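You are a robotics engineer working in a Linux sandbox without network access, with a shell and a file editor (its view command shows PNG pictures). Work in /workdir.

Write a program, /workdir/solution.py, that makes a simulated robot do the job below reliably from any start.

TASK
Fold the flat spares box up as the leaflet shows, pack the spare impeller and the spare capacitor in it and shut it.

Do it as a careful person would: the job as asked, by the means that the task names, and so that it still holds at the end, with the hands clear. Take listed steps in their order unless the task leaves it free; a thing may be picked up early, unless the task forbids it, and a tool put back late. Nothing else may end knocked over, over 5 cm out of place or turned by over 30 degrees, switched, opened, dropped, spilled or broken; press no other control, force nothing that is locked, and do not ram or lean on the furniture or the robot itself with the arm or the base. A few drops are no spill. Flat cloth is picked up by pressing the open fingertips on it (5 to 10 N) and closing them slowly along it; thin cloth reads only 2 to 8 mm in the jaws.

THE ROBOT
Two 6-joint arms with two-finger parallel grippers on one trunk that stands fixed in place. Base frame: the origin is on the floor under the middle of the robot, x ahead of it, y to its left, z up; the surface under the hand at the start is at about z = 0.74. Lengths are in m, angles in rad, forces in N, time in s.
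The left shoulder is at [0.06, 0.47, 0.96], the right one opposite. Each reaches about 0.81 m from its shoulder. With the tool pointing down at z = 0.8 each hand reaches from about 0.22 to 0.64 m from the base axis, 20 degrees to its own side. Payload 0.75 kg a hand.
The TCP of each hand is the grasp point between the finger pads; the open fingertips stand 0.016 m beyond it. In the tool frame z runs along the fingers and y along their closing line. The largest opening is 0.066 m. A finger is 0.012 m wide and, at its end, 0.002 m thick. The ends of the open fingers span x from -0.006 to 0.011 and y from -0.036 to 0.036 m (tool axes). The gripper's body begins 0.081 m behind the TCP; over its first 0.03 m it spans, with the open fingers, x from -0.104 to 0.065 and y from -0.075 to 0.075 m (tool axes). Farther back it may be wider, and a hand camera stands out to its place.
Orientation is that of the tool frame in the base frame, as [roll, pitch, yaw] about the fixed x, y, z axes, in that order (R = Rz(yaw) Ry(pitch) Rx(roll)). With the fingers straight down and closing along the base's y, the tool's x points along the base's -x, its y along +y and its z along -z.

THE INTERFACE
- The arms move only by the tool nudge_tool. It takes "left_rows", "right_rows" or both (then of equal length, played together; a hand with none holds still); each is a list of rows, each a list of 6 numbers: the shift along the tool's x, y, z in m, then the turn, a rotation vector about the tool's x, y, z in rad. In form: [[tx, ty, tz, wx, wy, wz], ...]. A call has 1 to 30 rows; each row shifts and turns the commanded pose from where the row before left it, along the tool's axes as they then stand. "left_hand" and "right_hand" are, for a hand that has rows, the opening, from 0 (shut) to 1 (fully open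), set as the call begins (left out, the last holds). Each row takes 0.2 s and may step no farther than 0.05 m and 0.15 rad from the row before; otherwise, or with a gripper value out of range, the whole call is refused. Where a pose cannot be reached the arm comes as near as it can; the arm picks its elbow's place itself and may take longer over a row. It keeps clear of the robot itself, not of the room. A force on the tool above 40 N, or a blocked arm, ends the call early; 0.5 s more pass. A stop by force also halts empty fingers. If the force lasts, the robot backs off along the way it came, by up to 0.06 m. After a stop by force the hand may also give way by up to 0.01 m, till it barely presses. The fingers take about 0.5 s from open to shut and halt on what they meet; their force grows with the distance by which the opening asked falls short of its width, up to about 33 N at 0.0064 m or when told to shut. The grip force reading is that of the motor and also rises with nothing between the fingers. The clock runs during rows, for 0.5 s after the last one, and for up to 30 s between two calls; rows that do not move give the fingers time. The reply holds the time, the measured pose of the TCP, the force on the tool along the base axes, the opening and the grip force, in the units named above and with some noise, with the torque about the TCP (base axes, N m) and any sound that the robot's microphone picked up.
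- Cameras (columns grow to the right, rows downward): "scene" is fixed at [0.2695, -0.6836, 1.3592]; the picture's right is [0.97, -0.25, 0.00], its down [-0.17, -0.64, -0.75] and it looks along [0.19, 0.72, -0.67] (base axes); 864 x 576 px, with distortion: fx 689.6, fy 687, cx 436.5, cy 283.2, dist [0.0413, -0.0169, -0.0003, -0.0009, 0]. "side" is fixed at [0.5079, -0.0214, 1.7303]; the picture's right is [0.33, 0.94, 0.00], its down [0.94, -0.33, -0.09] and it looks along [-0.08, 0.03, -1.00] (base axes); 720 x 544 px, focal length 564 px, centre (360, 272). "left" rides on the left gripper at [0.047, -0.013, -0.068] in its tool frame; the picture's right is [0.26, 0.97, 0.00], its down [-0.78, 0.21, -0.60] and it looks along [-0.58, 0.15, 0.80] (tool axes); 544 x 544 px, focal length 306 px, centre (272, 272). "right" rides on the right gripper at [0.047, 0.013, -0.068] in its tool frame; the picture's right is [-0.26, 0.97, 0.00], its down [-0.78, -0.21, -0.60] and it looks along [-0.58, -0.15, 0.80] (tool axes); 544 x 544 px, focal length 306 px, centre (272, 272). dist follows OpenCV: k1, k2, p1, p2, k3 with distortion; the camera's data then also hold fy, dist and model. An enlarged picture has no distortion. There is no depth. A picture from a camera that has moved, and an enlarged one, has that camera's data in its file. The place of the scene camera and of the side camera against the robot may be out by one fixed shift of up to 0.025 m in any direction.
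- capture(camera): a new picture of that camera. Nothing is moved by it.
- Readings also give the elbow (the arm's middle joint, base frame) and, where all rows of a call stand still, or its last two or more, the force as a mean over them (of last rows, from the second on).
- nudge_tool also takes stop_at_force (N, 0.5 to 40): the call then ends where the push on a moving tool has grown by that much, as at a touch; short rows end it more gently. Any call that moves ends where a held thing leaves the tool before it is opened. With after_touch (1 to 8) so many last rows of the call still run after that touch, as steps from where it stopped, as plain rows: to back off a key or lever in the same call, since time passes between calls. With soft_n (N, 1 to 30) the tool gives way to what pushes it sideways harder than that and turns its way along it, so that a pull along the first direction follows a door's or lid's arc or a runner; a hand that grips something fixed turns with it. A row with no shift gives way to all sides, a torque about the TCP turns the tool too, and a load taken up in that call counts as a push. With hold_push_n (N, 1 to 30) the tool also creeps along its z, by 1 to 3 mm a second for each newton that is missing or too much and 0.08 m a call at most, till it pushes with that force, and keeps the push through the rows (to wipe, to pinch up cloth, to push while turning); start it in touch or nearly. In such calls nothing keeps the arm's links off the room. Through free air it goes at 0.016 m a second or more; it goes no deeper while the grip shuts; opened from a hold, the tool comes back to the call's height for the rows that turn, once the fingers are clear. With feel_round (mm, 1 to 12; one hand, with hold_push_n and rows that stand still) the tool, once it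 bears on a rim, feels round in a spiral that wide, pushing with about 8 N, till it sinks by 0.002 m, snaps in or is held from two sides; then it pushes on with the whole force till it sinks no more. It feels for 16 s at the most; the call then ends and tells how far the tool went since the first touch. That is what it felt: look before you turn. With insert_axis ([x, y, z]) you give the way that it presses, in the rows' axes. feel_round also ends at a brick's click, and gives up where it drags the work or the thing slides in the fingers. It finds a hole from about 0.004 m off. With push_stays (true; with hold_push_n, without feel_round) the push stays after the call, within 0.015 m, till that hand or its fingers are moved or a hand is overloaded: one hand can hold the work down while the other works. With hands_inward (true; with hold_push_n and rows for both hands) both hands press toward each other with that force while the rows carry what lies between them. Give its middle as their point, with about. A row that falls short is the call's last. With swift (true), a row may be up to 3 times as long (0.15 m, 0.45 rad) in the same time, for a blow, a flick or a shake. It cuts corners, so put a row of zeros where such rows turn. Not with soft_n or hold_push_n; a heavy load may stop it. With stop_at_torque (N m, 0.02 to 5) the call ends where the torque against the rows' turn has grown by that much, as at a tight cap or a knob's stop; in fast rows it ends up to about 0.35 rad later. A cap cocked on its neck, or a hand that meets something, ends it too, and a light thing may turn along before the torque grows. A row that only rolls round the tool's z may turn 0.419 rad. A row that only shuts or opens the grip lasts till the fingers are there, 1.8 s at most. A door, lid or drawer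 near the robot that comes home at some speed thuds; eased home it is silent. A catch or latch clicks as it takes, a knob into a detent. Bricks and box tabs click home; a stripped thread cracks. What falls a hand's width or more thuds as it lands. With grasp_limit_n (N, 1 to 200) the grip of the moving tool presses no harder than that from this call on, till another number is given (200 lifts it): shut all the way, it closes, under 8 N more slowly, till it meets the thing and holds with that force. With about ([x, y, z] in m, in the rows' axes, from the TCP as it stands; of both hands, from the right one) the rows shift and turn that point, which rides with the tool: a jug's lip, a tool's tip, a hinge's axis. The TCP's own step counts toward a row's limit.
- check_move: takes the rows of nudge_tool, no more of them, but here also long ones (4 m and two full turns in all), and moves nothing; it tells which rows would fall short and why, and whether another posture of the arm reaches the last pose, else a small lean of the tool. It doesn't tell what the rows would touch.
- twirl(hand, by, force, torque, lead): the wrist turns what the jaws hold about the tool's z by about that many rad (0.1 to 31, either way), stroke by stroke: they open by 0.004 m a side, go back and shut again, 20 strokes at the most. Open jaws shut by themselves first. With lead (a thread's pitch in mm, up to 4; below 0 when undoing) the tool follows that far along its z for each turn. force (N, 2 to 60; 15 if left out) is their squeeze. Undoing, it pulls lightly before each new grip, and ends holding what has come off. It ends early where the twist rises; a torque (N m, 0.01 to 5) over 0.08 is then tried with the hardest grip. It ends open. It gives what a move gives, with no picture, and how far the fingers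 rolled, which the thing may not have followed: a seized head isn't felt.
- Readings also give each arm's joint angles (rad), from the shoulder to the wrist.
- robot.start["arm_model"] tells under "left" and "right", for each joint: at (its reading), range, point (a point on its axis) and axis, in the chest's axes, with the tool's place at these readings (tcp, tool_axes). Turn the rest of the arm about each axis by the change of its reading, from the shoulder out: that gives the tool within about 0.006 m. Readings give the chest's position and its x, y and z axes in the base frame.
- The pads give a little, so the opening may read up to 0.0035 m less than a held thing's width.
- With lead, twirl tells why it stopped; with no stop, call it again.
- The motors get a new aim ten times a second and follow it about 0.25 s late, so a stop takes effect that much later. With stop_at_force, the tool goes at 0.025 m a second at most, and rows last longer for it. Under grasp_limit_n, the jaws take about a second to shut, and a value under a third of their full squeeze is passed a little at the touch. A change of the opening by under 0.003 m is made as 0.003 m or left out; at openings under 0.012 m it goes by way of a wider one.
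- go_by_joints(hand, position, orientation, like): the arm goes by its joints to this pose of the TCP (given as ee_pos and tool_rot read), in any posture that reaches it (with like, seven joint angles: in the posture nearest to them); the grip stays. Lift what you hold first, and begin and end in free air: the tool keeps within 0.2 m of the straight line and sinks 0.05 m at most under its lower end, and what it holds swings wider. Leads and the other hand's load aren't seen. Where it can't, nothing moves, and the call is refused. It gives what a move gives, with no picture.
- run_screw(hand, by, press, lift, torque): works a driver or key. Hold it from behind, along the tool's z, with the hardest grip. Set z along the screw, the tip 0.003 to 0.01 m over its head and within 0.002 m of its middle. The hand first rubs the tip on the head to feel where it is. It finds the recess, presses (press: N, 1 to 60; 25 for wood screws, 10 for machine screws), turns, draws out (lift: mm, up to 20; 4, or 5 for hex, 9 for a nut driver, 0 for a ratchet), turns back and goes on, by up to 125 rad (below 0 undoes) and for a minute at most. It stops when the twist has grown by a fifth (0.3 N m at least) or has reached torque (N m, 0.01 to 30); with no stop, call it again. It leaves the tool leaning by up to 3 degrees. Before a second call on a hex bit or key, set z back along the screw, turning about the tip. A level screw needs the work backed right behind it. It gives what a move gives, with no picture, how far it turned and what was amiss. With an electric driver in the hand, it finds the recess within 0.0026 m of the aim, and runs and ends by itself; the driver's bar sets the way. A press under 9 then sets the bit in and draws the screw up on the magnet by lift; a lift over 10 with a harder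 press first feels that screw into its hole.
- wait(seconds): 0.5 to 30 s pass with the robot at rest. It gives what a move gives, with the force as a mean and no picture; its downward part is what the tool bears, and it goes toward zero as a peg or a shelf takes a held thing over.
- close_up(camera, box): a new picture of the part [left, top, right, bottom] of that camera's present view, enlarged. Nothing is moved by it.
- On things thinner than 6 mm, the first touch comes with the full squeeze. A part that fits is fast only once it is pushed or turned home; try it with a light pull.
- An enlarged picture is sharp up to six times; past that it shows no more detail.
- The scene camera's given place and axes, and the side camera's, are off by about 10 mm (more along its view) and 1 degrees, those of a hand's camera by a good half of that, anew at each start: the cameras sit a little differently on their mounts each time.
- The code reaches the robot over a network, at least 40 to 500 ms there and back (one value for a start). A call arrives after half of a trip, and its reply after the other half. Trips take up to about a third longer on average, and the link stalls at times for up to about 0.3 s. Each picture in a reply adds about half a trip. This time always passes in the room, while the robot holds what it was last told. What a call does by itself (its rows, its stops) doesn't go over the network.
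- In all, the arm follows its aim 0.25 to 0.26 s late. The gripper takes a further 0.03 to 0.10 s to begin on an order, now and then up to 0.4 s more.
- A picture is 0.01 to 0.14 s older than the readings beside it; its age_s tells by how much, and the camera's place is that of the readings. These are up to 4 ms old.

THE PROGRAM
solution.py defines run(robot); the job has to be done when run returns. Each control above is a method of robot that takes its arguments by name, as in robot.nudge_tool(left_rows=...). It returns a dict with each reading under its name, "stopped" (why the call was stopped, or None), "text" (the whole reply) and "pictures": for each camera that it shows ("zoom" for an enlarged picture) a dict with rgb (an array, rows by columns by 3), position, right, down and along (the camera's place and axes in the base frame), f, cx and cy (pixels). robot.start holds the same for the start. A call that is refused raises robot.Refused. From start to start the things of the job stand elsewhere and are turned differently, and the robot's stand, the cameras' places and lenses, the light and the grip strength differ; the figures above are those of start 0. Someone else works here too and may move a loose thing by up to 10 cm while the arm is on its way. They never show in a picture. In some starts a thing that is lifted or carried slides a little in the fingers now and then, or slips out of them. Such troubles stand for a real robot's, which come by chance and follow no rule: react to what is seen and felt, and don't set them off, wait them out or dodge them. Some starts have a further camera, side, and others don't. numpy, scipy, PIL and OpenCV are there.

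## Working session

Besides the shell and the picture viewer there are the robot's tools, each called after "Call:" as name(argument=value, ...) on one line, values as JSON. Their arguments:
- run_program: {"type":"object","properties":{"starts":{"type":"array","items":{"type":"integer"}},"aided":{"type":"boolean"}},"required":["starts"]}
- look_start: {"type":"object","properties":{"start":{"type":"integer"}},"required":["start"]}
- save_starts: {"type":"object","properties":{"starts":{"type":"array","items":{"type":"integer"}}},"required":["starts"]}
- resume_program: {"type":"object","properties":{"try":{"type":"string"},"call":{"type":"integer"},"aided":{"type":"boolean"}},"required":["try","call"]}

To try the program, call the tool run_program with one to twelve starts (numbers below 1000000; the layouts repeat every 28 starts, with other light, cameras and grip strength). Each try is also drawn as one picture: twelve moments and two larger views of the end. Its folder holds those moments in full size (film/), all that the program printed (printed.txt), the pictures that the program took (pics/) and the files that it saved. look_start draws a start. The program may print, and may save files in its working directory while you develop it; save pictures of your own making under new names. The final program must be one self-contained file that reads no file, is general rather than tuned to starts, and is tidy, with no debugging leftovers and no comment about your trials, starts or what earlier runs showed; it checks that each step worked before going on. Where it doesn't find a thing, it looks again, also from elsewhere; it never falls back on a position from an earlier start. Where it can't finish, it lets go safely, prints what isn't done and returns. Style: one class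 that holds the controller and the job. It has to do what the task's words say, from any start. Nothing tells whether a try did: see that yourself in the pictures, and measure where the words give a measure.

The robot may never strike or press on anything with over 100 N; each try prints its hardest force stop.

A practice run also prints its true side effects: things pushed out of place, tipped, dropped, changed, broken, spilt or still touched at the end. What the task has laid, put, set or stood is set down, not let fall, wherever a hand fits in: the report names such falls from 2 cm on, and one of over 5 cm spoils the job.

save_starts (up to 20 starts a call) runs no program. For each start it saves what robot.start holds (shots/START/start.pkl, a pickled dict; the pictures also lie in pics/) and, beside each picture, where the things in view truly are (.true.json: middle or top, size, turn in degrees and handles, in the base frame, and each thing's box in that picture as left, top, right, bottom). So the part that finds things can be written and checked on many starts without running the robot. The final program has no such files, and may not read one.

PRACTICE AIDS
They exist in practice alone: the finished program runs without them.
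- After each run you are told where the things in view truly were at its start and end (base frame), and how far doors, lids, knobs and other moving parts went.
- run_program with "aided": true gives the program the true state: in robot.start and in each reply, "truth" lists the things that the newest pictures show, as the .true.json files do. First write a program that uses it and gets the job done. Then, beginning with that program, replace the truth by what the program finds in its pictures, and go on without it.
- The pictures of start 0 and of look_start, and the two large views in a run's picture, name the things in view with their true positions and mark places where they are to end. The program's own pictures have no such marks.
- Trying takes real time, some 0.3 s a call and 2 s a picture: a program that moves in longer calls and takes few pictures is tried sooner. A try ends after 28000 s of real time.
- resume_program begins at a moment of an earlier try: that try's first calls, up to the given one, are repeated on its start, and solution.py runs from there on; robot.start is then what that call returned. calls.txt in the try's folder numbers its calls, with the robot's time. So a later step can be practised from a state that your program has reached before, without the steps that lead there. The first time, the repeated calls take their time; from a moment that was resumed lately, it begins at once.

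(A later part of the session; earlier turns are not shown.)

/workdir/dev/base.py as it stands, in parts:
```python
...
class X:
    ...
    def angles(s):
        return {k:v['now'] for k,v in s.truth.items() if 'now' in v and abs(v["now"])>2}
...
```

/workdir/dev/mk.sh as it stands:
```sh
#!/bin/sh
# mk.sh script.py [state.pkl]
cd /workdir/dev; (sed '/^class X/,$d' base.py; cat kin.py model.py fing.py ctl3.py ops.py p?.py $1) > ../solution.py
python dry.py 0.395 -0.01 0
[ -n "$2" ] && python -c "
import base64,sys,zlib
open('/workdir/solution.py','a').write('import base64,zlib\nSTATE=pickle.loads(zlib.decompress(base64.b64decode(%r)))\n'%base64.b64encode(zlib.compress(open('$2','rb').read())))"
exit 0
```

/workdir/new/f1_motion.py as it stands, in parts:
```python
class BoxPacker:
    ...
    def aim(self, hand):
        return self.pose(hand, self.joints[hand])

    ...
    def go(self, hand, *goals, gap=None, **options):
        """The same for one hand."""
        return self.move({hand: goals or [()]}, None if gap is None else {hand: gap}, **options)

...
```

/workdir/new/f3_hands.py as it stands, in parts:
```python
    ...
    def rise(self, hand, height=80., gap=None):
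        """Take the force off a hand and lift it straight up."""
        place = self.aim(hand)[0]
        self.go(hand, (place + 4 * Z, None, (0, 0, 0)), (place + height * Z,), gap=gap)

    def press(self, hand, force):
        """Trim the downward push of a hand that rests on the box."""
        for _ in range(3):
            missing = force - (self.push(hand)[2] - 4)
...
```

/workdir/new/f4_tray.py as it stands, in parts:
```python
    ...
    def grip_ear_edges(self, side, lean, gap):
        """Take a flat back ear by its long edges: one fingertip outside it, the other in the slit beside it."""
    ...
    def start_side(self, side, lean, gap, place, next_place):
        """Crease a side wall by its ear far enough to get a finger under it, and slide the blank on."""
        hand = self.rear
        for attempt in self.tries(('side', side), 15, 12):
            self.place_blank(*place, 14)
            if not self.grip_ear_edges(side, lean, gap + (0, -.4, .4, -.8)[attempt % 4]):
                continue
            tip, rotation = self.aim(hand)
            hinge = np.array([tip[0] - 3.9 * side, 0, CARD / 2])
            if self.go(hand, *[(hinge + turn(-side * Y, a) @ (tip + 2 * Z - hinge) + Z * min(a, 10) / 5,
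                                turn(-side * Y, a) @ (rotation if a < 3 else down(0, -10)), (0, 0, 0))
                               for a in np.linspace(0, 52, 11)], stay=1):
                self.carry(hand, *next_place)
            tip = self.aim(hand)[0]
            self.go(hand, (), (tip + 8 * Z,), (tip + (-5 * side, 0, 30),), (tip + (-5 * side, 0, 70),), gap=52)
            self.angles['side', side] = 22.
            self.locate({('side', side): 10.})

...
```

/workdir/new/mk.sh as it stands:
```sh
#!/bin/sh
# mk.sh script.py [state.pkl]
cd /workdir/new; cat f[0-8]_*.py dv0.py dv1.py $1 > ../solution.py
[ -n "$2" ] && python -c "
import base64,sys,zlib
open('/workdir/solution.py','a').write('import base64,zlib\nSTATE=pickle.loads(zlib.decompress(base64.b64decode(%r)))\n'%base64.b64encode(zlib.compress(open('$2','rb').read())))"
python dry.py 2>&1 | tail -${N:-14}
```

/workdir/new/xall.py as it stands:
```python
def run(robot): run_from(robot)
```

Call:
resume_program(try="087_start31", call=110, aided=true)

```text
start 31: the program ran to its end; ended at 433 s after 198 calls; force stops 1, the hardest at 40 N; side effects: none; picture: runs/088_start31/film.png
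truly, at the start (base frame, m): flat spares box middle [0.381, -0.003, 0.741], turned 12.0 degrees; spare impeller middle [0.453, -0.299, 0.752], turned 33.0 degrees; flat spares box inside top [0.381, -0.001, 0.743], turned 12.0 degrees; spare capacitor middle [0.546, 0.248, 0.752], turned 125.0 degrees; flat spares box back wall middle [0.36, 0.095, 0.741], turned to -0.0 degrees (shut 90.0, open 0.0); flat spares box lid middle [0.34, 0.188, 0.741], turned to 0.0 degrees (shut 90.0, open 0.0); flat spares box left back ear middle [0.243, 0.069, 0.741], turned to 0.0 degrees (shut 90.0, open 0.0); flat spares box left lid wing middle [0.232, 0.168, 0.741], turned to 0.0 degrees (shut 90.0, open 0.0); flat spares box right back ear middle [0.477, 0.12, 0.741], turned to 0.0 degrees (shut 90.0, open 0.0); flat spares box left side middle [0.264, -0.028, 0.741], turned to 0.0 degrees (shut 90.0, open 0.0); flat spares box right lid wing middle [0.446, 0.214, 0.741], turned to 0.0 degrees (shut 90.0, open 0.0); flat spares box left front ear middle [0.285, -0.128, 0.741], turned to -0.0 degrees (shut 90.0, open 0.0); flat spares box right side middle [0.499, 0.023, 0.741], turned to 0.0 degrees (shut 90.0, open 0.0); flat spares box lid flap middle [0.321, 0.277, 0.741], turned to 0.0 degrees (shut 90.0, open 0.0); flat spares box wall top middle [0.408, -0.127, 0.741], turned to -0.0 degrees (shut 90.0, open 0.0); flat spares box inner wall middle [0.414, -0.153, 0.741], turned to 0.0 degrees (shut 90.0, open 0.0)
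truly, at the end (base frame, m): flat spares box middle [0.369, -0.012, 0.741], turned 4.0 degrees; spare impeller middle [0.504, -0.424, 0.752], turned 23.0 degrees; flat spares box inside top [0.369, -0.01, 0.743], turned 4.0 degrees; spare capacitor middle [0.498, 0.435, 0.752], turned 126.0 degrees; flat spares box right back ear middle [0.481, 0.097, 0.746], turned to -0.4 degrees (shut 90.0, open 0.0); flat spares box front wall middle [0.377, -0.112, 0.741], turned to -0.0 degrees (shut 90.0, open 0.0); flat spares box wall top middle [0.379, -0.139, 0.742], turned to 0.4 degrees (shut 90.0, open 0.0); flat spares box inner wall middle [0.381, -0.165, 0.742], turned to -0.1 degrees (shut 90.0, open 0.0); flat spares box right side middle [0.489, -0.003, 0.747], turned to 12.5 degrees (shut 90.0, open 0.0); flat spares box right lid wing middle [0.463, 0.194, 0.742], turned to 1.4 degrees (shut 90.0, open 0.0); flat spares box right front ear middle [0.497, -0.105, 0.746], turned to -0.2 degrees (shut 90.0, open 0.0); flat spares box back wall middle [0.362, 0.088, 0.742], turned to 0.0 degrees (shut 90.0, open 0.0); flat spares box left front ear middle [0.258, -0.123, 0.742], turned to 0.7 degrees (shut 90.0, open 0.0); flat spares box lid middle [0.354, 0.183, 0.742], turned to -0.0 degrees (shut 90.0, open 0.0); flat spares box left side middle [0.25, -0.021, 0.742], turned to 0.8 degrees (shut 90.0, open 0.0); box leaflet middle [0.73, 0.122, 0.873], turned -76.0 degrees
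truly, parts that move: flat spares box back wall turns from 90 (shut) to 0 (open) degrees: -0 at the start, -0.2 to -0 on the way, 0 at the end; flat spares box lid turns from 90 (shut) to 0 (open) degrees: 0 at the start, 0 to 0.2 on the way, -0 at the end; flat spares box left back ear turns from 90 (shut) to 0 (open) degrees: 0 at the start, 0 to 0.9 on the way, 0.9 at the end; flat spares box left lid wing turns from 90 (shut) to 0 (open) degrees: 0 at the start, 0 to 1.1 on the way, 1.1 at the end; flat spares box right back ear turns from 90 (shut) to 0 (open) degrees: 0 at the start, -1.1 to 0.8 on the way, -0.4 at the end; flat spares box left side turns from 90 (shut) to 0 (open) degrees: 0 at the start, 0 to 0.9 on the way, 0.8 at the end; flat spares box right lid wing turns from 90 (shut) to 0 (open) degrees: 0 at the start, 0 to 1.4 on the way, 1.4 at the end; flat spares box left front ear turns from 90 (shut) to 0 (open) degrees: -0 at the start, -0 to 0.7 on the way, 0.7 at the end
```

```bash
cd /workdir; grep -n "TRY\|:14 l\|:17 l\|STOP" runs/088_start31/log.txt | grep -v place_blank | cut -c1-170
```

```text
16:grip_ear_ed:14 l 136,100,2 e-1,0,1 F14,-8,2 g40.7/1 |  @390,-11,741 3 0 rel -8,3
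17:grip_ear_ed:17 l 136,100,1 e-2,0,0 F-16,11,15 g39.8/20 |  @389,-11,742 3 0 rel -9,3
18:TRY -1.4 True {('side', 1): np.float64(12.088852351056724)}
25:grip_ear_ed:14 l 136,102,2 e0,2,1 F10,-6,2 g40.7/2 |  @382,-13,742 3 0 rel -8,3
26:grip_ear_ed:17 l 136,101,1 e-1,1,0 F-14,10,15 g39.8/19 |  @381,-12,742 3 0 rel -9,4
27:TRY -2.0 True {('side', 1): np.float64(11.1059905590076)}
34:grip_ear_ed:14 l 134,101,2 e-1,1,1 F7,-4,1 g40.5/4 |  @372,-14,742 4 0 rel -9,3
35:grip_ear_ed:17 l 133,101,1 e-3,1,0 F-14,11,13 g39.8/20 |  @370,-14,742 4 0 rel -11,3
36:TRY -2.6 True {('side', 1): np.float64(11.048495339837022)}
53:grip_ear_ed:14 l 135,102,2 e-1,2,0 F13,-6,1 g41.2/0 |  @387,-10,742 3 0 rel -8,2
54:grip_ear_ed:17 l 135,101,1 e-2,1,-1 F-15,10,13 g39.8/19 |  @386,-10,742 3 0 rel -9,2
55:TRY -1.0 True {('side', 1): np.float64(10.508806785458313)}
56:STOP stopped in row 2 (left hand): the force on the tool passed its limit at 40 N (the readings are from after the stop); the commanded pose is now the mea
59:STOP stopped in row 4 (left hand): the held thing left the tool; the commanded pose is now the measured one
64:grip_ear_ed:14 l 137,101,5 e0,1,3 F10,-6,5 g38.9/2 | side+=13 @388,-4,741 4 0 rel -8,2
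67:TRY -3.2 False {('side', 1): np.float64(10.291541009314319)}
72:grip_ear_ed:14 l 136,101,2 e0,1,1 F12,-7,3 g40.9/0 |  @383,-5,741 4 0 rel -7,3
73:grip_ear_ed:17 l 136,101,1 e-1,1,0 F-13,9,13 g39.8/19 |  @382,-5,742 4 0 rel -8,3
74:TRY -1.4 True {('side', 1): np.float64(10.40611644545254)}
81:grip_ear_ed:14 l 136,100,2 e0,0,1 F11,-7,1 g40.7/3 |  @374,-7,742 5 0 rel -7,3
82:grip_ear_ed:17 l 136,100,1 e-2,0,0 F-11,9,11 g39.8/20 |  @373,-7,742 5 0 rel -8,3
83:TRY -2.0 True {('side', 1): np.float64(10.462008515205236)}
100:grip_ear_ed:14 l 137,99,5 e0,-1,4 F13,-7,4 g39.6/1 | side+=15 @388,-10,741 3 0 rel -7,3
103:TRY -2.6 False {('side', 1): np.float64(12.238971756600861)}
108:grip_ear_ed:14 l 137,99,2 e0,-1,1 F12,-8,3 g40.9/0 |  @383,-11,742 3 0 rel -7,2
109:grip_ear_ed:17 l 136,99,1 e-1,-1,0 F-15,9,14 g39.8/20 | side+=13 @382,-11,742 3 0 rel -8,2
110:TRY -1.0 True {('side', 1): np.float64(12.29573716098415)}
117:grip_ear_ed:14 l 135,99,2 e-1,-1,1 F10,-6,1 g39.8/20 |  @374,-12,741 4 0 rel -9,3
118:grip_ear_ed:17 l 134,99,1 e-3,-1,0 F-13,10,10 g39.8/20 |  @373,-11,742 4 0 rel -10,4
119:TRY -1.7 True {('side', 1): np.float64(10.96985474326727)}
```

```bash
cd /workdir; sed -n 50,66p runs/088_start31/log.txt | cut -c1-200; grep -h "grip_ear_ed:17" runs/0[78]*/log.txt | grep -o "/[0-9]* " | sort | uniq -c
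```

```text
grip_ear_ed:9 l 147,101,19 e-1,1,-1 F4,-2,3 g41.4/0 | 
grip_ear_ed:10 l 148,101,2 e-1,1,2 F-14,10,9 g40.3/0 | 
grip_ear_ed:12 l 138,101,1 e1,1,0 F17,-10,-4 g41.4/0 |  @390,-9,742 2 0 rel -5,3
grip_ear_ed:14 l 135,102,2 e-1,2,0 F13,-6,1 g41.2/0 |  @387,-10,742 3 0 rel -8,2
grip_ear_ed:17 l 135,101,1 e-2,1,-1 F-15,10,13 g39.8/19 |  @386,-10,742 3 0 rel -9,2
TRY -1.0 True {('side', 1): np.float64(10.508806785458313)}
STOP stopped in row 2 (left hand): the force on the tool passed its limit at 40 N (the readings are from after the stop); the commanded pose is now the mea
rise:3 l 93,101,2 e0,0,0 F-2,0,8 g46.5/0 |  @383,-11,741 3 0 rel -12,1
  see run:7 173 ok 63/69 36/36 208/211 233/240 moved -8,-2 err 4,-3 0.3 side+=10(11) |  @383,-11,741 3 0 rel -4,3
STOP stopped in row 4 (left hand): the held thing left the tool; the commanded pose is now the measured one
  see approach:4 181 ok 77/112 36/36 243/248 243/251 moved 8,8 err 4,-4 0.4  | side+=11 @392,-2,742 3 0 rel -4,4
grip_ear_ed:9 l 149,100,19 e1,0,-1 F-10,6,3 g38.2/0 | 
grip_ear_ed:10 l 152,98,2 e3,-2,2 F3,-2,4 g38.2/0 |  @392,-3,741 3 0 rel -4,3
grip_ear_ed:12 l 138,100,1 e1,0,-1 F16,-9,-5 g38.2/0 |  @390,-3,741 3 0 rel -6,3
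grip_ear_ed:14 l 137,101,5 e0,1,3 F10,-6,5 g38.9/2 | side+=13 @388,-4,741 4 0 rel -8,2
rise:3 l 135,99,72 e-1,-1,0 F-1,1,-5 g51.7/0 |  @387,-4,741 4 0 rel -9,2
  see grip_ear_ed:22 190 ok 82/85 34/34 239/242 236/241 moved -5,-1 err 4,-3 0.6  |  @387,-4,741 4 0 rel -3,3
      1 /14 
      1 /15 
      1 /16 
      1 /18 
      3 /19 
      5 /20 
      4 /21 
      2 /22 
      1 /23 
      4 /24 
      4 /25 
      4 /26 
      3 /27 
      7 /29 
      6 /30 
      3 /31 
     11 /32 
     41 /33 
      1 /34 
```

```bash
cd /workdir/new; python - <<'E'
import re
p='f4_tray.py'; s=open(p).read()
old="""            if not self.grip_ear_edges(side, lean, gap + (0, -.4, .4, -.8)[attempt % 4]):
                continue
"""
new="""            foreshortening = .11 * self.angles.get(('side', side), 0.)
            if not self.grip_ear_edges(side, lean, gap - foreshortening + (0, -.4, .4, -.8)[attempt % 4]):
                continue
"""
assert old in s; open(p,'w').write(s.replace(old,new))
p='f3_hands.py'; s=open(p).read()
old="""        place = self.aim(hand)[0]
        self.go(hand, (place + 4 * Z, None, (0, 0, 0)), (place + height * Z,), gap=gap)
"""
new="""        place = self.aim(hand)[0]
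        for _ in range(3):
            if self.go(hand, (place + 4 * Z, None, (0, 0, 0)), (place + height * Z,), gap=gap):
                return
        raise RuntimeError(f'the {hand} hand is caught')
"""
assert old in s; open(p,'w').write(s.replace(old,new))
E
grep -n "self.rise(" f*.py | wc -l; ./mk.sh xall.py | tail -4
```

```text
10
DONE shut_lid 800 cpu 1
The box is folded, packed and shut.
 
time 807
```

```bash
cd /workdir; grep -n "out of reach" runs/0[78]*/log.txt | cut -c1-260 | head; grep -h "TEXT" runs/087*/log.txt | cut -c1-120 | sort | uniq -c | sort -rn | head
```

```text
runs/072_start4/log.txt:136:   TEXT ['left hand out of reach, approached as far as the arm can: row 5 (row 5: joint 2 at its end (1 is at the shoulder); short by 0.011 m and 0.0 rad)']
runs/074_start1/log.txt:237:   TEXT ['right hand out of reach, approached as far as the arm can: row 1 (row 1: joint 2 at its end (1 is at the shoulder); short by 0.009 m and 0.017 rad)']
runs/074_start19/log.txt:151:   TEXT ["left hand out of reach, approached as far as the arm can: row 1 (row 1: the arm can't take that pose from this posture; short by 0.0 m and 0.052 rad)"]
runs/074_start2/log.txt:224:   TEXT ['right hand out of reach, approached as far as the arm can: row 2 (row 2: joint 2 at its end (1 is at the shoulder); short by 0.007 m and 0.017 rad)']
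runs/075_start16/log.txt:49:   TEXT ["left hand out of reach, approached as far as the arm can: row 5 (row 5: the arm would meet the robot's body; short by 0.003 m and 0.0 rad)"]
runs/075_start16/log.txt:57:   TEXT ["left hand out of reach, approached as far as the arm can: row 3 (row 3: the arm would meet the robot's body; short by 0.003 m and 0.0 rad)"]
runs/077_start3/log.txt:169:   TEXT ["right hand out of reach, approached as far as the arm can: row 1 (row 1: the arm can't take that pose from this posture; short by 0.0 m and 0.052 rad)"]
      8    TEXT ['heard: click, click']
```

Call:
run_program(starts=[41,42,44,45,47,56,59,60,62,65], aided=true)

```text
start 41: the program ran to its end; ended at 1050 s after 582 calls; force stops 0; side effects: none; picture: runs/089_start41/film.png
truly, at the start (base frame, m): flat spares box middle [0.474, -0.15, 0.741], turned 3.0 degrees; spare impeller middle [0.522, -0.433, 0.752], turned 25.0 degrees; flat spares box inside top [0.473, -0.149, 0.743], turned 3.0 degrees; spare capacitor middle [0.535, 0.262, 0.752], turned 174.0 degrees; flat spares box left lid wing middle [0.355, 0.043, 0.741], turned to 0.0 degrees (shut 90.0, open 0.0); flat spares box left back ear middle [0.349, -0.056, 0.741], turned to 0.0 degrees (shut 90.0, open 0.0); flat spares box lid middle [0.465, 0.045, 0.741], turned to 0.0 degrees (shut 90.0, open 0.0); flat spares box lid flap middle [0.461, 0.135, 0.741], turned to 0.0 degrees (shut 90.0, open 0.0); flat spares box back wall middle [0.469, -0.05, 0.741], turned to -0.0 degrees (shut 90.0, open 0.0); flat spares box left side middle [0.353, -0.156, 0.741], turned to 0.0 degrees (shut 90.0, open 0.0); flat spares box right lid wing middle [0.575, 0.052, 0.741], turned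 to 0.0 degrees (shut 90.0, open 0.0); flat spares box inner wall middle [0.48, -0.304, 0.741], turned to 0.0 degrees (shut 90.0, open 0.0); flat spares box wall top middle [0.479, -0.278, 0.741], turned to -0.0 degrees (shut 90.0, open 0.0); flat spares box left front ear middle [0.358, -0.258, 0.741], turned to -0.0 degrees (shut 90.0, open 0.0); flat spares box front wall middle [0.478, -0.251, 0.741], turned to -0.0 degrees (shut 90.0, open 0.0); flat spares box right back ear middle [0.589, -0.046, 0.741], turned to 0.0 degrees (shut 90.0, open 0.0)
truly, at the end (base frame, m): flat spares box middle [0.395, -0.087, 0.741], turned -1.0 degrees; spare impeller middle [0.418, -0.083, 0.755], turned 24.0 degrees; flat spares box inside top [0.395, -0.086, 0.743], turned -1.0 degrees; spare capacitor middle [0.336, -0.086, 0.755], turned 179.0 degrees; flat spares box wall top middle [0.393, -0.161, 0.789], turned to 86.0 degrees (shut 90.0, open 0.0); flat spares box left front ear middle [0.326, -0.16, 0.765], turned to 89.6 degrees (shut 90.0, open 0.0); flat spares box front wall middle [0.393, -0.164, 0.765], turned to 89.4 degrees (shut 90.0, open 0.0); flat spares box inner wall middle [0.393, -0.157, 0.766], turned to 93.1 degrees (shut 90.0, open 0.0); flat spares box lid flap middle [0.394, -0.153, 0.766], turned to 85.7 degrees (shut 90.0, open 0.0); flat spares box right front ear middle [0.461, -0.162, 0.765], turned to 89.6 degrees (shut 90.0, open 0.0); flat spares box lid middle [0.395, -0.08, 0.787], turned to 93.9 degrees (shut 90.0, open 0.0); flat spares box left side middle [0.298, -0.086, 0.765], turned to 89.6 degrees (shut 90.0, open 0.0); flat spares box left lid wing middle [0.304, -0.081, 0.769], turned to 94.6 degrees (shut 90.0, open 0.0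); flat spares box right lid wing middle [0.483, -0.085, 0.769], turned to 100.7 degrees (shut 90.0, open 0.0); flat spares box right side middle [0.491, -0.089, 0.765], turned to 89.4 degrees (shut 90.0, open 0.0); flat spares box left back ear middle [0.326, -0.013, 0.765], turned to 89.4 degrees (shut 90.0, open 0.0)
truly, parts that move: flat spares box left lid wing turns from 90 (shut) to 0 (open) degrees: 0 at the start, 0 to 162.8 on the way, 94.6 at the end; flat spares box left back ear turns from 90 (shut) to 0 (open) degrees: 0 at the start, -68.2 to 159.5 on the way, 89.4 at the end; flat spares box lid turns from 90 (shut) to 0 (open) degrees: 0 at the start, -0.7 to 93.9 on the way, 93.9 at the end; flat spares box lid flap turns from 90 (shut) to 0 (open) degrees: 0 at the start, 0 to 112.6 on the way, 85.7 at the end; flat spares box back wall turns from 90 (shut) to 0 (open) degrees: -0 at the start, -2.3 to 90.5 on the way, 87.4 at the end; flat spares box left side turns from 90 (shut) to 0 (open) degrees: 0 at the start, -0.6 to 157.6 on the way, 89.6 at the end; flat spares box right lid wing turns from 90 (shut) to 0 (open) degrees: 0 at the start, 0 to 172 on the way, 100.7 at the end; flat spares box inner wall turns from 90 (shut) to 0 (open) degrees: 0 at the start, 0 to 109.9 on the way, 93.1 at the end
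The box is folded, packed and shut.

start 42: the program ran to its end; ended at 979 s after 587 calls; force stops 0; side effects: none; picture: runs/089_start42/film.png
truly, at the start (base frame, m): flat spares box middle [0.406, -0.073, 0.741], turned -20.0 degrees; spare impeller middle [0.558, -0.319, 0.752], turned -172.0 degrees; flat spares box inside top [0.407, -0.071, 0.743], turned -20.0 degrees; spare capacitor middle [0.512, 0.358, 0.752], turned 88.0 degrees; flat spares box left lid wing middle [0.372, 0.152, 0.741], turned to 0.0 degrees (shut 90.0, open 0.0); flat spares box left back ear middle [0.328, 0.063, 0.741], turned to 0.0 degrees (shut 90.0, open 0.0); flat spares box lid middle [0.474, 0.111, 0.741], turned to 0.0 degrees (shut 90.0, open 0.0); flat spares box back wall middle [0.441, 0.022, 0.741], turned to -0.0 degrees (shut 90.0, open 0.0); flat spares box left side middle [0.294, -0.031, 0.741], turned to 0.0 degrees (shut 90.0, open 0.0); flat spares box lid flap middle [0.505, 0.196, 0.741], turned to 0.0 degrees (shut 90.0, open 0.0); flat spares box right lid wing middle [0.578, 0.075, 0.741], turned to 0.0 degrees (shut 90.0, open 0.0); flat spares box left front ear middle [0.258, -0.127, 0.741], turned to -0.0 degrees (shut 90.0, open 0.0); flat spares box right back ear middle [0.553, -0.021, 0.741], turned to 0.0 degrees (shut 90.0, open 0.0); flat spares box front wall middle [0.371, -0.167, 0.741], turned to -0.0 degrees (shut 90.0, open 0.0); flat spares box right side middle [0.519, -0.114, 0.741], turned to 0.0 degrees (shut 90.0, open 0.0); flat spares box wall top middle [0.362, -0.192, 0.741], turned to -0.0 degrees (shut 90.0, open 0.0)
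truly, at the end (base frame, m): flat spares box middle [0.393, -0.087, 0.741], turned -1.0 degrees; spare impeller middle [0.421, -0.087, 0.755], turned -165.0 degrees; flat spares box wall top middle [0.393, -0.16, 0.789], turned to 85.9 degrees (shut 90.0, open 0.0); flat spares box left front ear middle [0.325, -0.16, 0.765], turned to 89.6 degrees (shut 90.0, open 0.0); flat spares box front wall middle [0.392, -0.164, 0.765], turned to 89.4 degrees (shut 90.0, open 0.0); flat spares box inner wall middle [0.393, -0.157, 0.766], turned to 93.2 degrees (shut 90.0, open 0.0); flat spares box lid flap middle [0.393, -0.152, 0.765], turned to 85.2 degrees (shut 90.0, open 0.0); flat spares box right front ear middle [0.46, -0.161, 0.765], turned to 89.6 degrees (shut 90.0, open 0.0); flat spares box lid middle [0.393, -0.08, 0.786], turned to 94.4 degrees (shut 90.0, open 0.0); flat spares box left side middle [0.297, -0.086, 0.765], turned to 89.6 degrees (shut 90.0, open 0.0); flat spares box left lid wing middle [0.303, -0.081, 0.768], turned to 94.3 degrees (shut 90.0, open 0.0); flat spares box right lid wing middle [0.482, -0.083, 0.768], turned to 100.2 degrees (shut 90.0, open 0.0); flat spares box right side middle [0.49, -0.088, 0.765], turned to 89.5 degrees (shut 90.0, open 0.0); flat spares box left back ear middle [0.324, -0.013, 0.765], turned to 89.4 degrees (shut 90.0, open 0.0); flat spares box back wall middle [0.394, -0.009, 0.765], turned to 87.5 degrees (shut 90.0, open 0.0); flat spares box right back ear middle [0.464, -0.014, 0.765], turned to 89.4 degrees (shut 90.0, open 0.0)
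truly, parts that move: flat spares box left lid wing turns from 90 (shut) to 0 (open) degrees: 0 at the start, 0 to 161.2 on the way, 94.3 at the end; flat spares box left back ear turns from 90 (shut) to 0 (open) degrees: 0 at the start, -55 to 160.1 on the way, 89.4 at the end; flat spares box lid turns from 90 (shut) to 0 (open) degrees: 0 at the start, -0.6 to 94.4 on the way, 94.4 at the end; flat spares box back wall turns from 90 (shut) to 0 (open) degrees: -0 at the start, -1.9 to 90.5 on the way, 87.5 at the end; flat spares box left side turns from 90 (shut) to 0 (open) degrees: 0 at the start, -0.3 to 153.4 on the way, 89.6 at the end; flat spares box lid flap turns from 90 (shut) to 0 (open) degrees: 0 at the start, 0 to 111.1 on the way, 85.2 at the end; flat spares box right lid wing turns from 90 (shut) to 0 (open) degrees: 0 at the start, 0 to 172 on the way, 100.2 at the end; flat spares box left front ear turns from 90 (shut) to 0 (open) degrees: -0 at the start, -55 to 160.1 on the way, 89.6 at the end
The box is folded, packed and shut.

start 44: the program ran to its end; ended at 938 s after 579 calls; force stops 0; side effects: none; picture: runs/089_start44/film.png
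truly, at the start (base frame, m): flat spares box middle [0.416, 0.01, 0.741], turned 3.0 degrees; spare impeller middle [0.376, -0.29, 0.752], turned 26.0 degrees; flat spares box inside top [0.416, 0.012, 0.743], turned 3.0 degrees; spare capacitor middle [0.625, 0.237, 0.752], turned -154.0 degrees; flat spares box left front ear middle [0.302, -0.099, 0.741], turned to -0.0 degrees (shut 90.0, open 0.0); flat spares box inner wall middle [0.425, -0.143, 0.741], turned to 0.0 degrees (shut 90.0, open 0.0); flat spares box wall top middle [0.424, -0.117, 0.741], turned to -0.0 degrees (shut 90.0, open 0.0); flat spares box front wall middle [0.422, -0.09, 0.741], turned to -0.0 degrees (shut 90.0, open 0.0); flat spares box left side middle [0.296, 0.003, 0.741], turned to 0.0 degrees (shut 90.0, open 0.0); flat spares box right front ear middle [0.542, -0.085, 0.741], turned to -0.0 degrees (shut 90.0, open 0.0); flat spares box left back ear middle [0.29, 0.102, 0.741], turned to 0.0 degrees (shut 90.0, open 0.0); flat spares box back wall middle [0.41, 0.11, 0.741], turned to -0.0 degrees (shut 90.0, open 0.0); flat spares box right side middle [0.536, 0.017, 0.741], turned to 0.0 degrees (shut 90.0, open 0.0)
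truly, at the end (base frame, m): flat spares box middle [0.386, -0.09, 0.741], turned -1.0 degrees; spare impeller middle [0.411, -0.09, 0.755], turned 23.0 degrees; flat spares box inside top [0.386, -0.089, 0.743], turned -1.0 degrees; spare capacitor middle [0.325, -0.09, 0.755], turned -2.0 degrees; flat spares box wall top middle [0.384, -0.164, 0.789], turned to 86.1 degrees (shut 90.0, open 0.0); flat spares box left front ear middle [0.317, -0.162, 0.765], turned to 89.6 degrees (shut 90.0, open 0.0); flat spares box front wall middle [0.384, -0.167, 0.765], turned to 89.4 degrees (shut 90.0, open 0.0); flat spares box inner wall middle [0.384, -0.16, 0.766], turned to 93.2 degrees (shut 90.0, open 0.0); flat spares box lid flap middle [0.384, -0.156, 0.766], turned to 85.4 degrees (shut 90.0, open 0.0); flat spares box right front ear middle [0.452, -0.165, 0.765], turned to 89.6 degrees (shut 90.0, open 0.0); flat spares box lid middle [0.386, -0.083, 0.787], turned to 94.0 degrees (shut 90.0, open 0.0); flat spares box left side middle [0.289, -0.088, 0.765], turned to 89.5 degrees (shut 90.0, open 0.0); flat spares box left lid wing middle [0.295, -0.084, 0.769], turned to 93.9 degrees (shut 90.0, open 0.0); flat spares box right lid wing middle [0.475, -0.088, 0.769], turned to 99.9 degrees (shut 90.0, open 0.0); flat spares box right side middle [0.482, -0.093, 0.765], turned to 89.4 degrees (shut 90.0, open 0.0); flat spares box left back ear middle [0.317, -0.016, 0.765], turned to 89.4 degrees (shut 90.0, open 0.0)
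truly, parts that move: flat spares box left front ear turns from 90 (shut) to 0 (open) degrees: -0 at the start, -58.6 to 159.5 on the way, 89.6 at the end; flat spares box inner wall turns from 90 (shut) to 0 (open) degrees: 0 at the start, 0 to 109.6 on the way, 93.2 at the end; flat spares box wall top turns from 90 (shut) to 0 (open) degrees: -0 at the start, -0 to 98.7 on the way, 86.1 at the end; flat spares box front wall turns from 90 (shut) to 0 (open) degrees: -0 at the start, -0 to 90.7 on the way, 89.4 at the end; flat spares box left side turns from 90 (shut) to 0 (open) degrees: 0 at the start, -1.3 to 154.5 on the way, 89.5 at the end; flat spares box right front ear turns from 90 (shut) to 0 (open) degrees: -0 at the start, -73.9 to 159.4 on the way, 89.6 at the end; flat spares box left back ear turns from 90 (shut) to 0 (open) degrees: 0 at the start, -58.6 to 159.8 on the way, 89.4 at the end; flat spares box back wall turns from 90 (shut) to 0 (open) degrees: -0 at the start, -1.6 to 90.5 on the way, 87.4 at the end
The box is folded, packed and shut.

start 45: the program ran to its end; ended at 988 s after 631 calls; force stops 1, the hardest at 40 N; side effects: none; picture: runs/089_start45/film.png
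truly, at the start (base frame, m): flat spares box middle [0.374, 0.154, 0.741], turned 151.0 degrees; spare impeller middle [0.396, -0.276, 0.752], turned 127.0 degrees; flat spares box inside top [0.373, 0.153, 0.743], turned 151.0 degrees; spare capacitor middle [0.564, 0.296, 0.752], turned -162.0 degrees; flat spares box left lid wing middle [0.375, -0.073, 0.741], turned to 0.0 degrees (shut 90.0, open 0.0); flat spares box lid middle [0.28, -0.017, 0.741], turned to -0.0 degrees (shut 90.0, open 0.0); flat spares box left back ear middle [0.431, 0.009, 0.741], turned to 0.0 degrees (shut 90.0, open 0.0); flat spares box back wall middle [0.326, 0.066, 0.741], turned to -0.0 degrees (shut 90.0, open 0.0); flat spares box lid flap middle [0.236, -0.096, 0.741], turned to 0.0 degrees (shut 90.0, open 0.0); flat spares box wall top middle [0.436, 0.265, 0.741], turned to -0.0 degrees (shut 90.0, open 0.0); flat spares box inner wall middle [0.449, 0.288, 0.741], turned to 0.0 degrees (shut 90.0, open 0.0); flat spares box front wall middle [0.423, 0.242, 0.741], turned to -0.0 degrees (shut 90.0, open 0.0); flat spares box right front ear middle [0.319, 0.302, 0.741], turned to -0.0 degrees (shut 90.0, open 0.0); flat spares box right lid wing middle [0.182, 0.034, 0.741], turned to 0.0 degrees (shut 90.0, open 0.0); flat spares box left side middle [0.479, 0.096, 0.741], turned to 0.0 degrees (shut 90.0, open 0.0); flat spares box right side middle [0.269, 0.212, 0.741], turned to 0.0 degrees (shut 90.0, open 0.0)
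truly, at the end (base frame, m): flat spares box middle [0.399, 0.077, 0.741], turned 180.0 degrees; spare impeller middle [0.368, 0.083, 0.755], turned 136.0 degrees; flat spares box inside top [0.399, 0.076, 0.743], turned 180.0 degrees; flat spares box wall top middle [0.399, 0.151, 0.789], turned to 87.5 degrees (shut 90.0, open 0.0); flat spares box right front ear middle [0.332, 0.151, 0.765], turned to 89.6 degrees (shut 90.0, open 0.0); flat spares box front wall middle [0.399, 0.154, 0.765], turned to 89.4 degrees (shut 90.0, open 0.0); flat spares box inner wall middle [0.399, 0.147, 0.766], turned to 91.7 degrees (shut 90.0, open 0.0); flat spares box lid flap middle [0.399, 0.143, 0.764], turned to 85.0 degrees (shut 90.0, open 0.0); flat spares box left front ear middle [0.466, 0.151, 0.765], turned to 89.6 degrees (shut 90.0, open 0.0); flat spares box lid middle [0.399, 0.07, 0.786], turned to 94.6 degrees (shut 90.0, open 0.0); flat spares box right side middle [0.302, 0.077, 0.765], turned to 89.6 degrees (shut 90.0, open 0.0); flat spares box right lid wing middle [0.308, 0.073, 0.768], turned to 93.8 degrees (shut 90.0, open 0.0); flat spares box left lid wing middle [0.488, 0.073, 0.768], turned to 99.8 degrees (shut 90.0, open 0.0); flat spares box left side middle [0.496, 0.077, 0.765], turned to 89.6 degrees (shut 90.0, open 0.0); flat spares box right back ear middle [0.329, 0.004, 0.765], turned to 89.4 degrees (shut 90.0, open 0.0); flat spares box back wall middle [0.399, 0.0, 0.765], turned to 87.5 degrees (shut 90.0, open 0.0)
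truly, parts that move: flat spares box left lid wing turns from 90 (shut) to 0 (open) degrees: 0 at the start, 0 to 172 on the way, 99.8 at the end; flat spares box lid turns from 90 (shut) to 0 (open) degrees: -0 at the start, -0.6 to 94.6 on the way, 94.6 at the end; flat spares box left back ear turns from 90 (shut) to 0 (open) degrees: 0 at the start, -74.3 to 156.7 on the way, 89.4 at the end; flat spares box back wall turns from 90 (shut) to 0 (open) degrees: -0 at the start, -3.7 to 90.5 on the way, 87.5 at the end; flat spares box lid flap turns from 90 (shut) to 0 (open) degrees: 0 at the start, 0 to 107.3 on the way, 85 at the end; flat spares box wall top turns from 90 (shut) to 0 (open) degrees: -0 at the start, -0 to 98.8 on the way, 87.5 at the end; flat spares box inner wall turns from 90 (shut) to 0 (open) degrees: 0 at the start, 0 to 109.1 on the way, 91.7 at the end; flat spares box front wall turns from 90 (shut) to 0 (open) degrees: -0 at the start, -0 to 90.8 on the way, 89.4 at the end
The box is folded, packed and shut.

start 47: the program ran to its end; ended at 1027 s after 602 calls; force stops 0; side effects: none; picture: runs/089_start47/film.png
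truly, at the start (base frame, m): flat spares box middle [0.459, 0.047, 0.741], turned 161.0 degrees; spare impeller middle [0.528, -0.331, 0.752], turned -12.0 degrees; flat spares box inside top [0.459, 0.046, 0.743], turned 161.0 degrees; spare capacitor middle [0.326, 0.219, 0.752], turned 106.0 degrees; flat spares box lid flap middle [0.364, -0.222, 0.741], turned to 0.0 degrees (shut 90.0, open 0.0); flat spares box lid middle [0.394, -0.137, 0.741], turned to 0.0 degrees (shut 90.0, open 0.0); flat spares box right lid wing middle [0.29, -0.103, 0.741], turned to 0.0 degrees (shut 90.0, open 0.0); flat spares box left lid wing middle [0.497, -0.176, 0.741], turned to 0.0 degrees (shut 90.0, open 0.0); flat spares box right front ear middle [0.38, 0.184, 0.741], turned to -0.0 degrees (shut 90.0, open 0.0); flat spares box right side middle [0.346, 0.087, 0.741], turned to 0.0 degrees (shut 90.0, open 0.0); flat spares box back wall middle [0.426, -0.047, 0.741], turned to -0.0 degrees (shut 90.0, open 0.0); flat spares box right back ear middle [0.313, -0.007, 0.741], turned to 0.0 degrees (shut 90.0, open 0.0); flat spares box left back ear middle [0.539, -0.086, 0.741], turned to 0.0 degrees (shut 90.0, open 0.0); flat spares box front wall middle [0.492, 0.142, 0.741], turned to -0.0 degrees (shut 90.0, open 0.0); flat spares box wall top middle [0.501, 0.167, 0.741], turned to -0.0 degrees (shut 90.0, open 0.0); flat spares box inner wall middle [0.51, 0.192, 0.741], turned to 0.0 degrees (shut 90.0, open 0.0)
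truly, at the end (base frame, m): flat spares box middle [0.393, 0.09, 0.741], turned -180.0 degrees; spare impeller middle [0.369, 0.098, 0.755], turned -12.0 degrees; flat spares box wall top middle [0.392, 0.163, 0.789], turned to 84.5 degrees (shut 90.0, open 0.0); flat spares box front wall middle [0.392, 0.167, 0.765], turned to 89.4 degrees (shut 90.0, open 0.0); flat spares box inner wall middle [0.392, 0.16, 0.766], turned to 95.0 degrees (shut 90.0, open 0.0); flat spares box lid flap middle [0.392, 0.155, 0.765], turned to 85.0 degrees (shut 90.0, open 0.0); flat spares box left front ear middle [0.46, 0.163, 0.765], turned to 89.6 degrees (shut 90.0, open 0.0); flat spares box lid middle [0.393, 0.083, 0.786], turned to 94.2 degrees (shut 90.0, open 0.0); flat spares box right side middle [0.296, 0.089, 0.765], turned to 89.7 degrees (shut 90.0, open 0.0); flat spares box right lid wing middle [0.302, 0.085, 0.768], turned to 94.7 degrees (shut 90.0, open 0.0); flat spares box left lid wing middle [0.482, 0.086, 0.769], turned to 99.1 degrees (shut 90.0, open 0.0); flat spares box left side middle [0.489, 0.09, 0.765], turned to 89.5 degrees (shut 90.0, open 0.0); flat spares box right back ear middle [0.323, 0.016, 0.765], turned to 89.4 degrees (shut 90.0, open 0.0); flat spares box back wall middle [0.393, 0.012, 0.765], turned to 87.5 degrees (shut 90.0, open 0.0); flat spares box left back ear middle [0.463, 0.017, 0.765], turned to 89.4 degrees (shut 90.0, open 0.0)
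truly, parts that move: flat spares box lid flap turns from 90 (shut) to 0 (open) degrees: 0 at the start, 0 to 115 on the way, 85 at the end; flat spares box lid turns from 90 (shut) to 0 (open) degrees: 0 at the start, -1.4 to 94.2 on the way, 94.2 at the end; flat spares box right lid wing turns from 90 (shut) to 0 (open) degrees: 0 at the start, 0 to 161.3 on the way, 94.7 at the end; flat spares box left lid wing turns from 90 (shut) to 0 (open) degrees: 0 at the start, 0 to 170.9 on the way, 99.1 at the end; flat spares box right front ear turns from 90 (shut) to 0 (open) degrees: -0 at the start, -68.1 to 157.9 on the way, 89.6 at the end; flat spares box right side turns from 90 (shut) to 0 (open) degrees: 0 at the start, -0.8 to 157.5 on the way, 89.7 at the end; flat spares box back wall turns from 90 (shut) to 0 (open) degrees: -0 at the start, -1.6 to 90.5 on the way, 87.5 at the end; flat spares box right back ear turns from 90 (shut) to 0 (open) degrees: 0 at the start, -68 to 160.3 on the way, 89.4 at the end
The box is folded, packed and shut.

start 56: the program ran to its end; ended at 911 s after 584 calls; force stops 0; side effects: none; picture: runs/089_start56/film.png
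truly, at the start (base frame, m): flat spares box middle [0.456, -0.031, 0.741], turned 10.0 degrees; spare impeller middle [0.522, -0.322, 0.752], turned 36.0 degrees; flat spares box inside top [0.456, -0.029, 0.743], turned 10.0 degrees; spare capacitor middle [0.493, 0.332, 0.752], turned 87.0 degrees; flat spares box left front ear middle [0.355, -0.152, 0.741], turned to -0.0 degrees (shut 90.0, open 0.0); flat spares box left lid wing middle [0.315, 0.146, 0.741], turned to 0.0 degrees (shut 90.0, open 0.0); flat spares box left back ear middle [0.321, 0.047, 0.741], turned to 0.0 degrees (shut 90.0, open 0.0); flat spares box wall top middle [0.477, -0.157, 0.741], turned to -0.0 degrees (shut 90.0, open 0.0); flat spares box inner wall middle [0.482, -0.183, 0.741], turned to 0.0 degrees (shut 90.0, open 0.0); flat spares box front wall middle [0.473, -0.13, 0.741], turned to -0.0 degrees (shut 90.0, open 0.0); flat spares box lid middle [0.424, 0.161, 0.741], turned to 0.0 degrees (shut 90.0, open 0.0); flat spares box back wall middle [0.439, 0.068, 0.741], turned to -0.0 degrees (shut 90.0, open 0.0); flat spares box left side middle [0.338, -0.051, 0.741], turned to 0.0 degrees (shut 90.0, open 0.0); flat spares box lid flap middle [0.409, 0.251, 0.741], turned to 0.0 degrees (shut 90.0, open 0.0); flat spares box right lid wing middle [0.531, 0.183, 0.741], turned to 0.0 degrees (shut 90.0, open 0.0); flat spares box right front ear middle [0.591, -0.112, 0.741], turned to -0.0 degrees (shut 90.0, open 0.0)
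truly, at the end (base frame, m): flat spares box middle [0.396, -0.089, 0.741], turned -1.0 degrees; spare impeller middle [0.431, -0.095, 0.755], turned 31.0 degrees; flat spares box inside top [0.396, -0.087, 0.743], turned -1.0 degrees; flat spares box wall top middle [0.395, -0.163, 0.789], turned to 85.0 degrees (shut 90.0, open 0.0); flat spares box left front ear middle [0.327, -0.162, 0.765], turned to 89.6 degrees (shut 90.0, open 0.0); flat spares box front wall middle [0.395, -0.166, 0.765], turned to 89.4 degrees (shut 90.0, open 0.0); flat spares box inner wall middle [0.395, -0.159, 0.766], turned to 94.1 degrees (shut 90.0, open 0.0); flat spares box lid flap middle [0.395, -0.154, 0.765], turned to 85.4 degrees (shut 90.0, open 0.0); flat spares box right front ear middle [0.462, -0.163, 0.765], turned to 89.6 degrees (shut 90.0, open 0.0); flat spares box lid middle [0.396, -0.082, 0.786], turned to 94.3 degrees (shut 90.0, open 0.0); flat spares box left side middle [0.299, -0.088, 0.765], turned to 89.5 degrees (shut 90.0, open 0.0); flat spares box left lid wing middle [0.305, -0.084, 0.768], turned to 95.4 degrees (shut 90.0, open 0.0); flat spares box right lid wing middle [0.485, -0.085, 0.768], turned to 97.0 degrees (shut 90.0, open 0.0); flat spares box right side middle [0.492, -0.09, 0.765], turned to 89.5 degrees (shut 90.0, open 0.0); flat spares box left back ear middle [0.326, -0.015, 0.765], turned to 89.4 degrees (shut 90.0, open 0.0); flat spares box back wall middle [0.396, -0.011, 0.765], turned to 87.5 degrees (shut 90.0, open 0.0)
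truly, parts that move: flat spares box left front ear turns from 90 (shut) to 0 (open) degrees: -0 at the start, -57 to 159.9 on the way, 89.6 at the end; flat spares box left lid wing turns from 90 (shut) to 0 (open) degrees: 0 at the start, 0 to 163.2 on the way, 95.4 at the end; flat spares box left back ear turns from 90 (shut) to 0 (open) degrees: 0 at the start, -56.9 to 159.3 on the way, 89.4 at the end; flat spares box wall top turns from 90 (shut) to 0 (open) degrees: -0 at the start, -0 to 98.8 on the way, 85 at the end; flat spares box inner wall turns from 90 (shut) to 0 (open) degrees: 0 at the start, 0 to 113.3 on the way, 94.1 at the end; flat spares box front wall turns from 90 (shut) to 0 (open) degrees: -0 at the start, -0.2 to 90.8 on the way, 89.4 at the end; flat spares box lid turns from 90 (shut) to 0 (open) degrees: 0 at the start, -0.7 to 94.3 on the way, 94.3 at the end; flat spares box back wall turns from 90 (shut) to 0 (open) degrees: -0 at the start, -2.3 to 90.5 on the way, 87.5 at the end
The box is folded, packed and shut.

start 59: the program ran to its end; ended at 930 s after 567 calls; force stops 0; side effects: none; picture: runs/089_start59/film.png
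truly, at the start (base frame, m): flat spares box middle [0.381, -0.003, 0.741], turned 12.0 degrees; spare impeller middle [0.453, -0.299, 0.752], turned 33.0 degrees; flat spares box inside top [0.381, -0.001, 0.743], turned 12.0 degrees; spare capacitor middle [0.546, 0.248, 0.752], turned 125.0 degrees; flat spares box back wall middle [0.36, 0.095, 0.741], turned to -0.0 degrees (shut 90.0, open 0.0); flat spares box lid middle [0.34, 0.188, 0.741], turned to 0.0 degrees (shut 90.0, open 0.0); flat spares box left back ear middle [0.243, 0.069, 0.741], turned to 0.0 degrees (shut 90.0, open 0.0); flat spares box left front ear middle [0.285, -0.128, 0.741], turned to -0.0 degrees (shut 90.0, open 0.0); flat spares box left lid wing middle [0.232, 0.168, 0.741], turned to 0.0 degrees (shut 90.0, open 0.0); flat spares box right back ear middle [0.477, 0.12, 0.741], turned to 0.0 degrees (shut 90.0, open 0.0); flat spares box left side middle [0.264, -0.028, 0.741], turned to 0.0 degrees (shut 90.0, open 0.0); flat spares box right lid wing middle [0.446, 0.214, 0.741], turned to 0.0 degrees (shut 90.0, open 0.0); flat spares box lid flap middle [0.321, 0.277, 0.741], turned to 0.0 degrees (shut 90.0, open 0.0); flat spares box right side middle [0.499, 0.023, 0.741], turned to 0.0 degrees (shut 90.0, open 0.0); flat spares box front wall middle [0.402, -0.101, 0.741], turned to -0.0 degrees (shut 90.0, open 0.0); flat spares box wall top middle [0.408, -0.127, 0.741], turned to -0.0 degrees (shut 90.0, open 0.0)
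truly, at the end (base frame, m): flat spares box middle [0.39, -0.093, 0.741], turned -1.0 degrees; spare impeller middle [0.415, -0.091, 0.755], turned -146.0 degrees; flat spares box inside top [0.39, -0.091, 0.743], turned -1.0 degrees; flat spares box wall top middle [0.389, -0.166, 0.789], turned to 86.0 degrees (shut 90.0, open 0.0); flat spares box left front ear middle [0.321, -0.165, 0.765], turned to 89.6 degrees (shut 90.0, open 0.0); flat spares box front wall middle [0.389, -0.169, 0.765], turned to 89.4 degrees (shut 90.0, open 0.0); flat spares box inner wall middle [0.389, -0.162, 0.766], turned to 93.1 degrees (shut 90.0, open 0.0); flat spares box lid flap middle [0.389, -0.158, 0.763], turned to 85.0 degrees (shut 90.0, open 0.0); flat spares box right front ear middle [0.456, -0.167, 0.765], turned to 89.6 degrees (shut 90.0, open 0.0); flat spares box lid middle [0.39, -0.086, 0.785], turned to 94.7 degrees (shut 90.0, open 0.0); flat spares box left side middle [0.293, -0.091, 0.765], turned to 89.6 degrees (shut 90.0, open 0.0); flat spares box left lid wing middle [0.299, -0.087, 0.767], turned to 94.5 degrees (shut 90.0, open 0.0); flat spares box right lid wing middle [0.479, -0.089, 0.768], turned to 99.7 degrees (shut 90.0, open 0.0); flat spares box right side middle [0.486, -0.094, 0.765], turned to 89.6 degrees (shut 90.0, open 0.0); flat spares box left back ear middle [0.32, -0.018, 0.765], turned to 89.4 degrees (shut 90.0, open 0.0); flat spares box back wall middle [0.391, -0.015, 0.765], turned to 87.8 degrees (shut 90.0, open 0.0)
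truly, parts that move: flat spares box back wall turns from 90 (shut) to 0 (open) degrees: -0 at the start, -1.8 to 90.5 on the way, 87.8 at the end; flat spares box lid turns from 90 (shut) to 0 (open) degrees: 0 at the start, -0.5 to 94.7 on the way, 94.7 at the end; flat spares box left back ear turns from 90 (shut) to 0 (open) degrees: 0 at the start, -62.6 to 159.3 on the way, 89.4 at the end; flat spares box left front ear turns from 90 (shut) to 0 (open) degrees: -0 at the start, -62.7 to 160.2 on the way, 89.6 at the end; flat spares box left lid wing turns from 90 (shut) to 0 (open) degrees: 0 at the start, 0 to 162.9 on the way, 94.5 at the end; flat spares box right back ear turns from 90 (shut) to 0 (open) degrees: 0 at the start, -72.9 to 157.8 on the way, 89.8 at the end; flat spares box left side turns from 90 (shut) to 0 (open) degrees: 0 at the start, -1 to 155.8 on the way, 89.6 at the end; flat spares box right lid wing turns from 90 (shut) to 0 (open) degrees: 0 at the start, 0 to 171.7 on the way, 99.7 at the end
The box is folded, packed and shut.

start 60: the program ran to its end; ended at 1164 s after 656 calls; force stops 0; side effects: none; picture: runs/089_start60/film.png
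truly, at the start (base frame, m): flat spares box middle [0.402, 0.002, 0.741], turned 33.0 degrees; spare impeller middle [0.652, -0.211, 0.752], turned -87.0 degrees; flat spares box inside top [0.401, 0.003, 0.743], turned 33.0 degrees; spare capacitor middle [0.52, 0.293, 0.752], turned 132.0 degrees; flat spares box right back ear middle [0.448, 0.151, 0.741], turned to 0.0 degrees (shut 90.0, open 0.0); flat spares box right lid wing middle [0.385, 0.228, 0.741], turned to 0.0 degrees (shut 90.0, open 0.0); flat spares box back wall middle [0.347, 0.086, 0.741], turned to -0.0 degrees (shut 90.0, open 0.0); flat spares box lid middle [0.295, 0.165, 0.741], turned to -0.0 degrees (shut 90.0, open 0.0); flat spares box right side middle [0.503, 0.068, 0.741], turned to 0.0 degrees (shut 90.0, open 0.0); flat spares box lid flap middle [0.245, 0.241, 0.741], turned to 0.0 degrees (shut 90.0, open 0.0); flat spares box left lid wing middle [0.202, 0.107, 0.741], turned to 0.0 degrees (shut 90.0, open 0.0); flat spares box left back ear middle [0.247, 0.019, 0.741], turned to 0.0 degrees (shut 90.0, open 0.0); flat spares box left side middle [0.302, -0.064, 0.741], turned to 0.0 degrees (shut 90.0, open 0.0); flat spares box left front ear middle [0.358, -0.15, 0.741], turned to -0.0 degrees (shut 90.0, open 0.0); flat spares box front wall middle [0.458, -0.082, 0.741], turned to -0.0 degrees (shut 90.0, open 0.0); flat spares box right front ear middle [0.559, -0.018, 0.741], turned to -0.0 degrees (shut 90.0, open 0.0)
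truly, at the end (base frame, m): flat spares box middle [0.393, -0.092, 0.741], turned -1.0 degrees; spare impeller middle [0.421, -0.09, 0.755], turned -95.0 degrees; flat spares box inside top [0.393, -0.09, 0.743], turned -1.0 degrees; spare capacitor middle [0.333, -0.095, 0.755], turned 177.0 degrees; flat spares box wall top middle [0.392, -0.166, 0.789], turned to 86.7 degrees (shut 90.0, open 0.0); flat spares box front wall middle [0.391, -0.169, 0.765], turned to 89.4 degrees (shut 90.0, open 0.0); flat spares box inner wall middle [0.392, -0.162, 0.766], turned to 92.7 degrees (shut 90.0, open 0.0); flat spares box lid flap middle [0.392, -0.157, 0.764], turned to 84.9 degrees (shut 90.0, open 0.0); flat spares box lid middle [0.393, -0.085, 0.786], turned to 94.5 degrees (shut 90.0, open 0.0); flat spares box left side middle [0.297, -0.09, 0.765], turned to 89.5 degrees (shut 90.0, open 0.0); flat spares box left lid wing middle [0.303, -0.085, 0.768], turned to 94.2 degrees (shut 90.0, open 0.0); flat spares box right lid wing middle [0.482, -0.089, 0.768], turned to 100.2 degrees (shut 90.0, open 0.0); flat spares box right side middle [0.49, -0.094, 0.765], turned to 89.5 degrees (shut 90.0, open 0.0); flat spares box left back ear middle [0.325, -0.017, 0.765], turned to 89.4 degrees (shut 90.0, open 0.0); flat spares box back wall middle [0.395, -0.014, 0.765], turned to 87.5 degrees (shut 90.0, open 0.0); flat spares box right back ear middle [0.465, -0.02, 0.765], turned to 89.4 degrees (shut 90.0, open 0.0)
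truly, parts that move: flat spares box right back ear turns from 90 (shut) to 0 (open) degrees: 0 at the start, -68.4 to 156.9 on the way, 89.4 at the end; flat spares box right lid wing turns from 90 (shut) to 0 (open) degrees: 0 at the start, 0 to 172 on the way, 100.2 at the end; flat spares box back wall turns from 90 (shut) to 0 (open) degrees: -0 at the start, -0.8 to 90.5 on the way, 87.5 at the end; flat spares box lid turns from 90 (shut) to 0 (open) degrees: -0 at the start, -0.7 to 94.5 on the way, 94.5 at the end; flat spares box right side turns from 90 (shut) to 0 (open) degrees: 0 at the start, -0.3 to 157.6 on the way, 89.5 at the end; flat spares box lid flap turns from 90 (shut) to 0 (open) degrees: 0 at the start, 0 to 112.7 on the way, 84.9 at the end; flat spares box left lid wing turns from 90 (shut) to 0 (open) degrees: 0 at the start, 0 to 162.7 on the way, 94.2 at the end; flat spares box left back ear turns from 90 (shut) to 0 (open) degrees: 0 at the start, -49.9 to 158.7 on the way, 89.4 at the end
The box is folded, packed and shut.

start 62: the program ran to its end; ended at 435 s after 295 calls; force stops 6, the hardest at 40 N; side effects: none; picture: runs/089_start62/film.png
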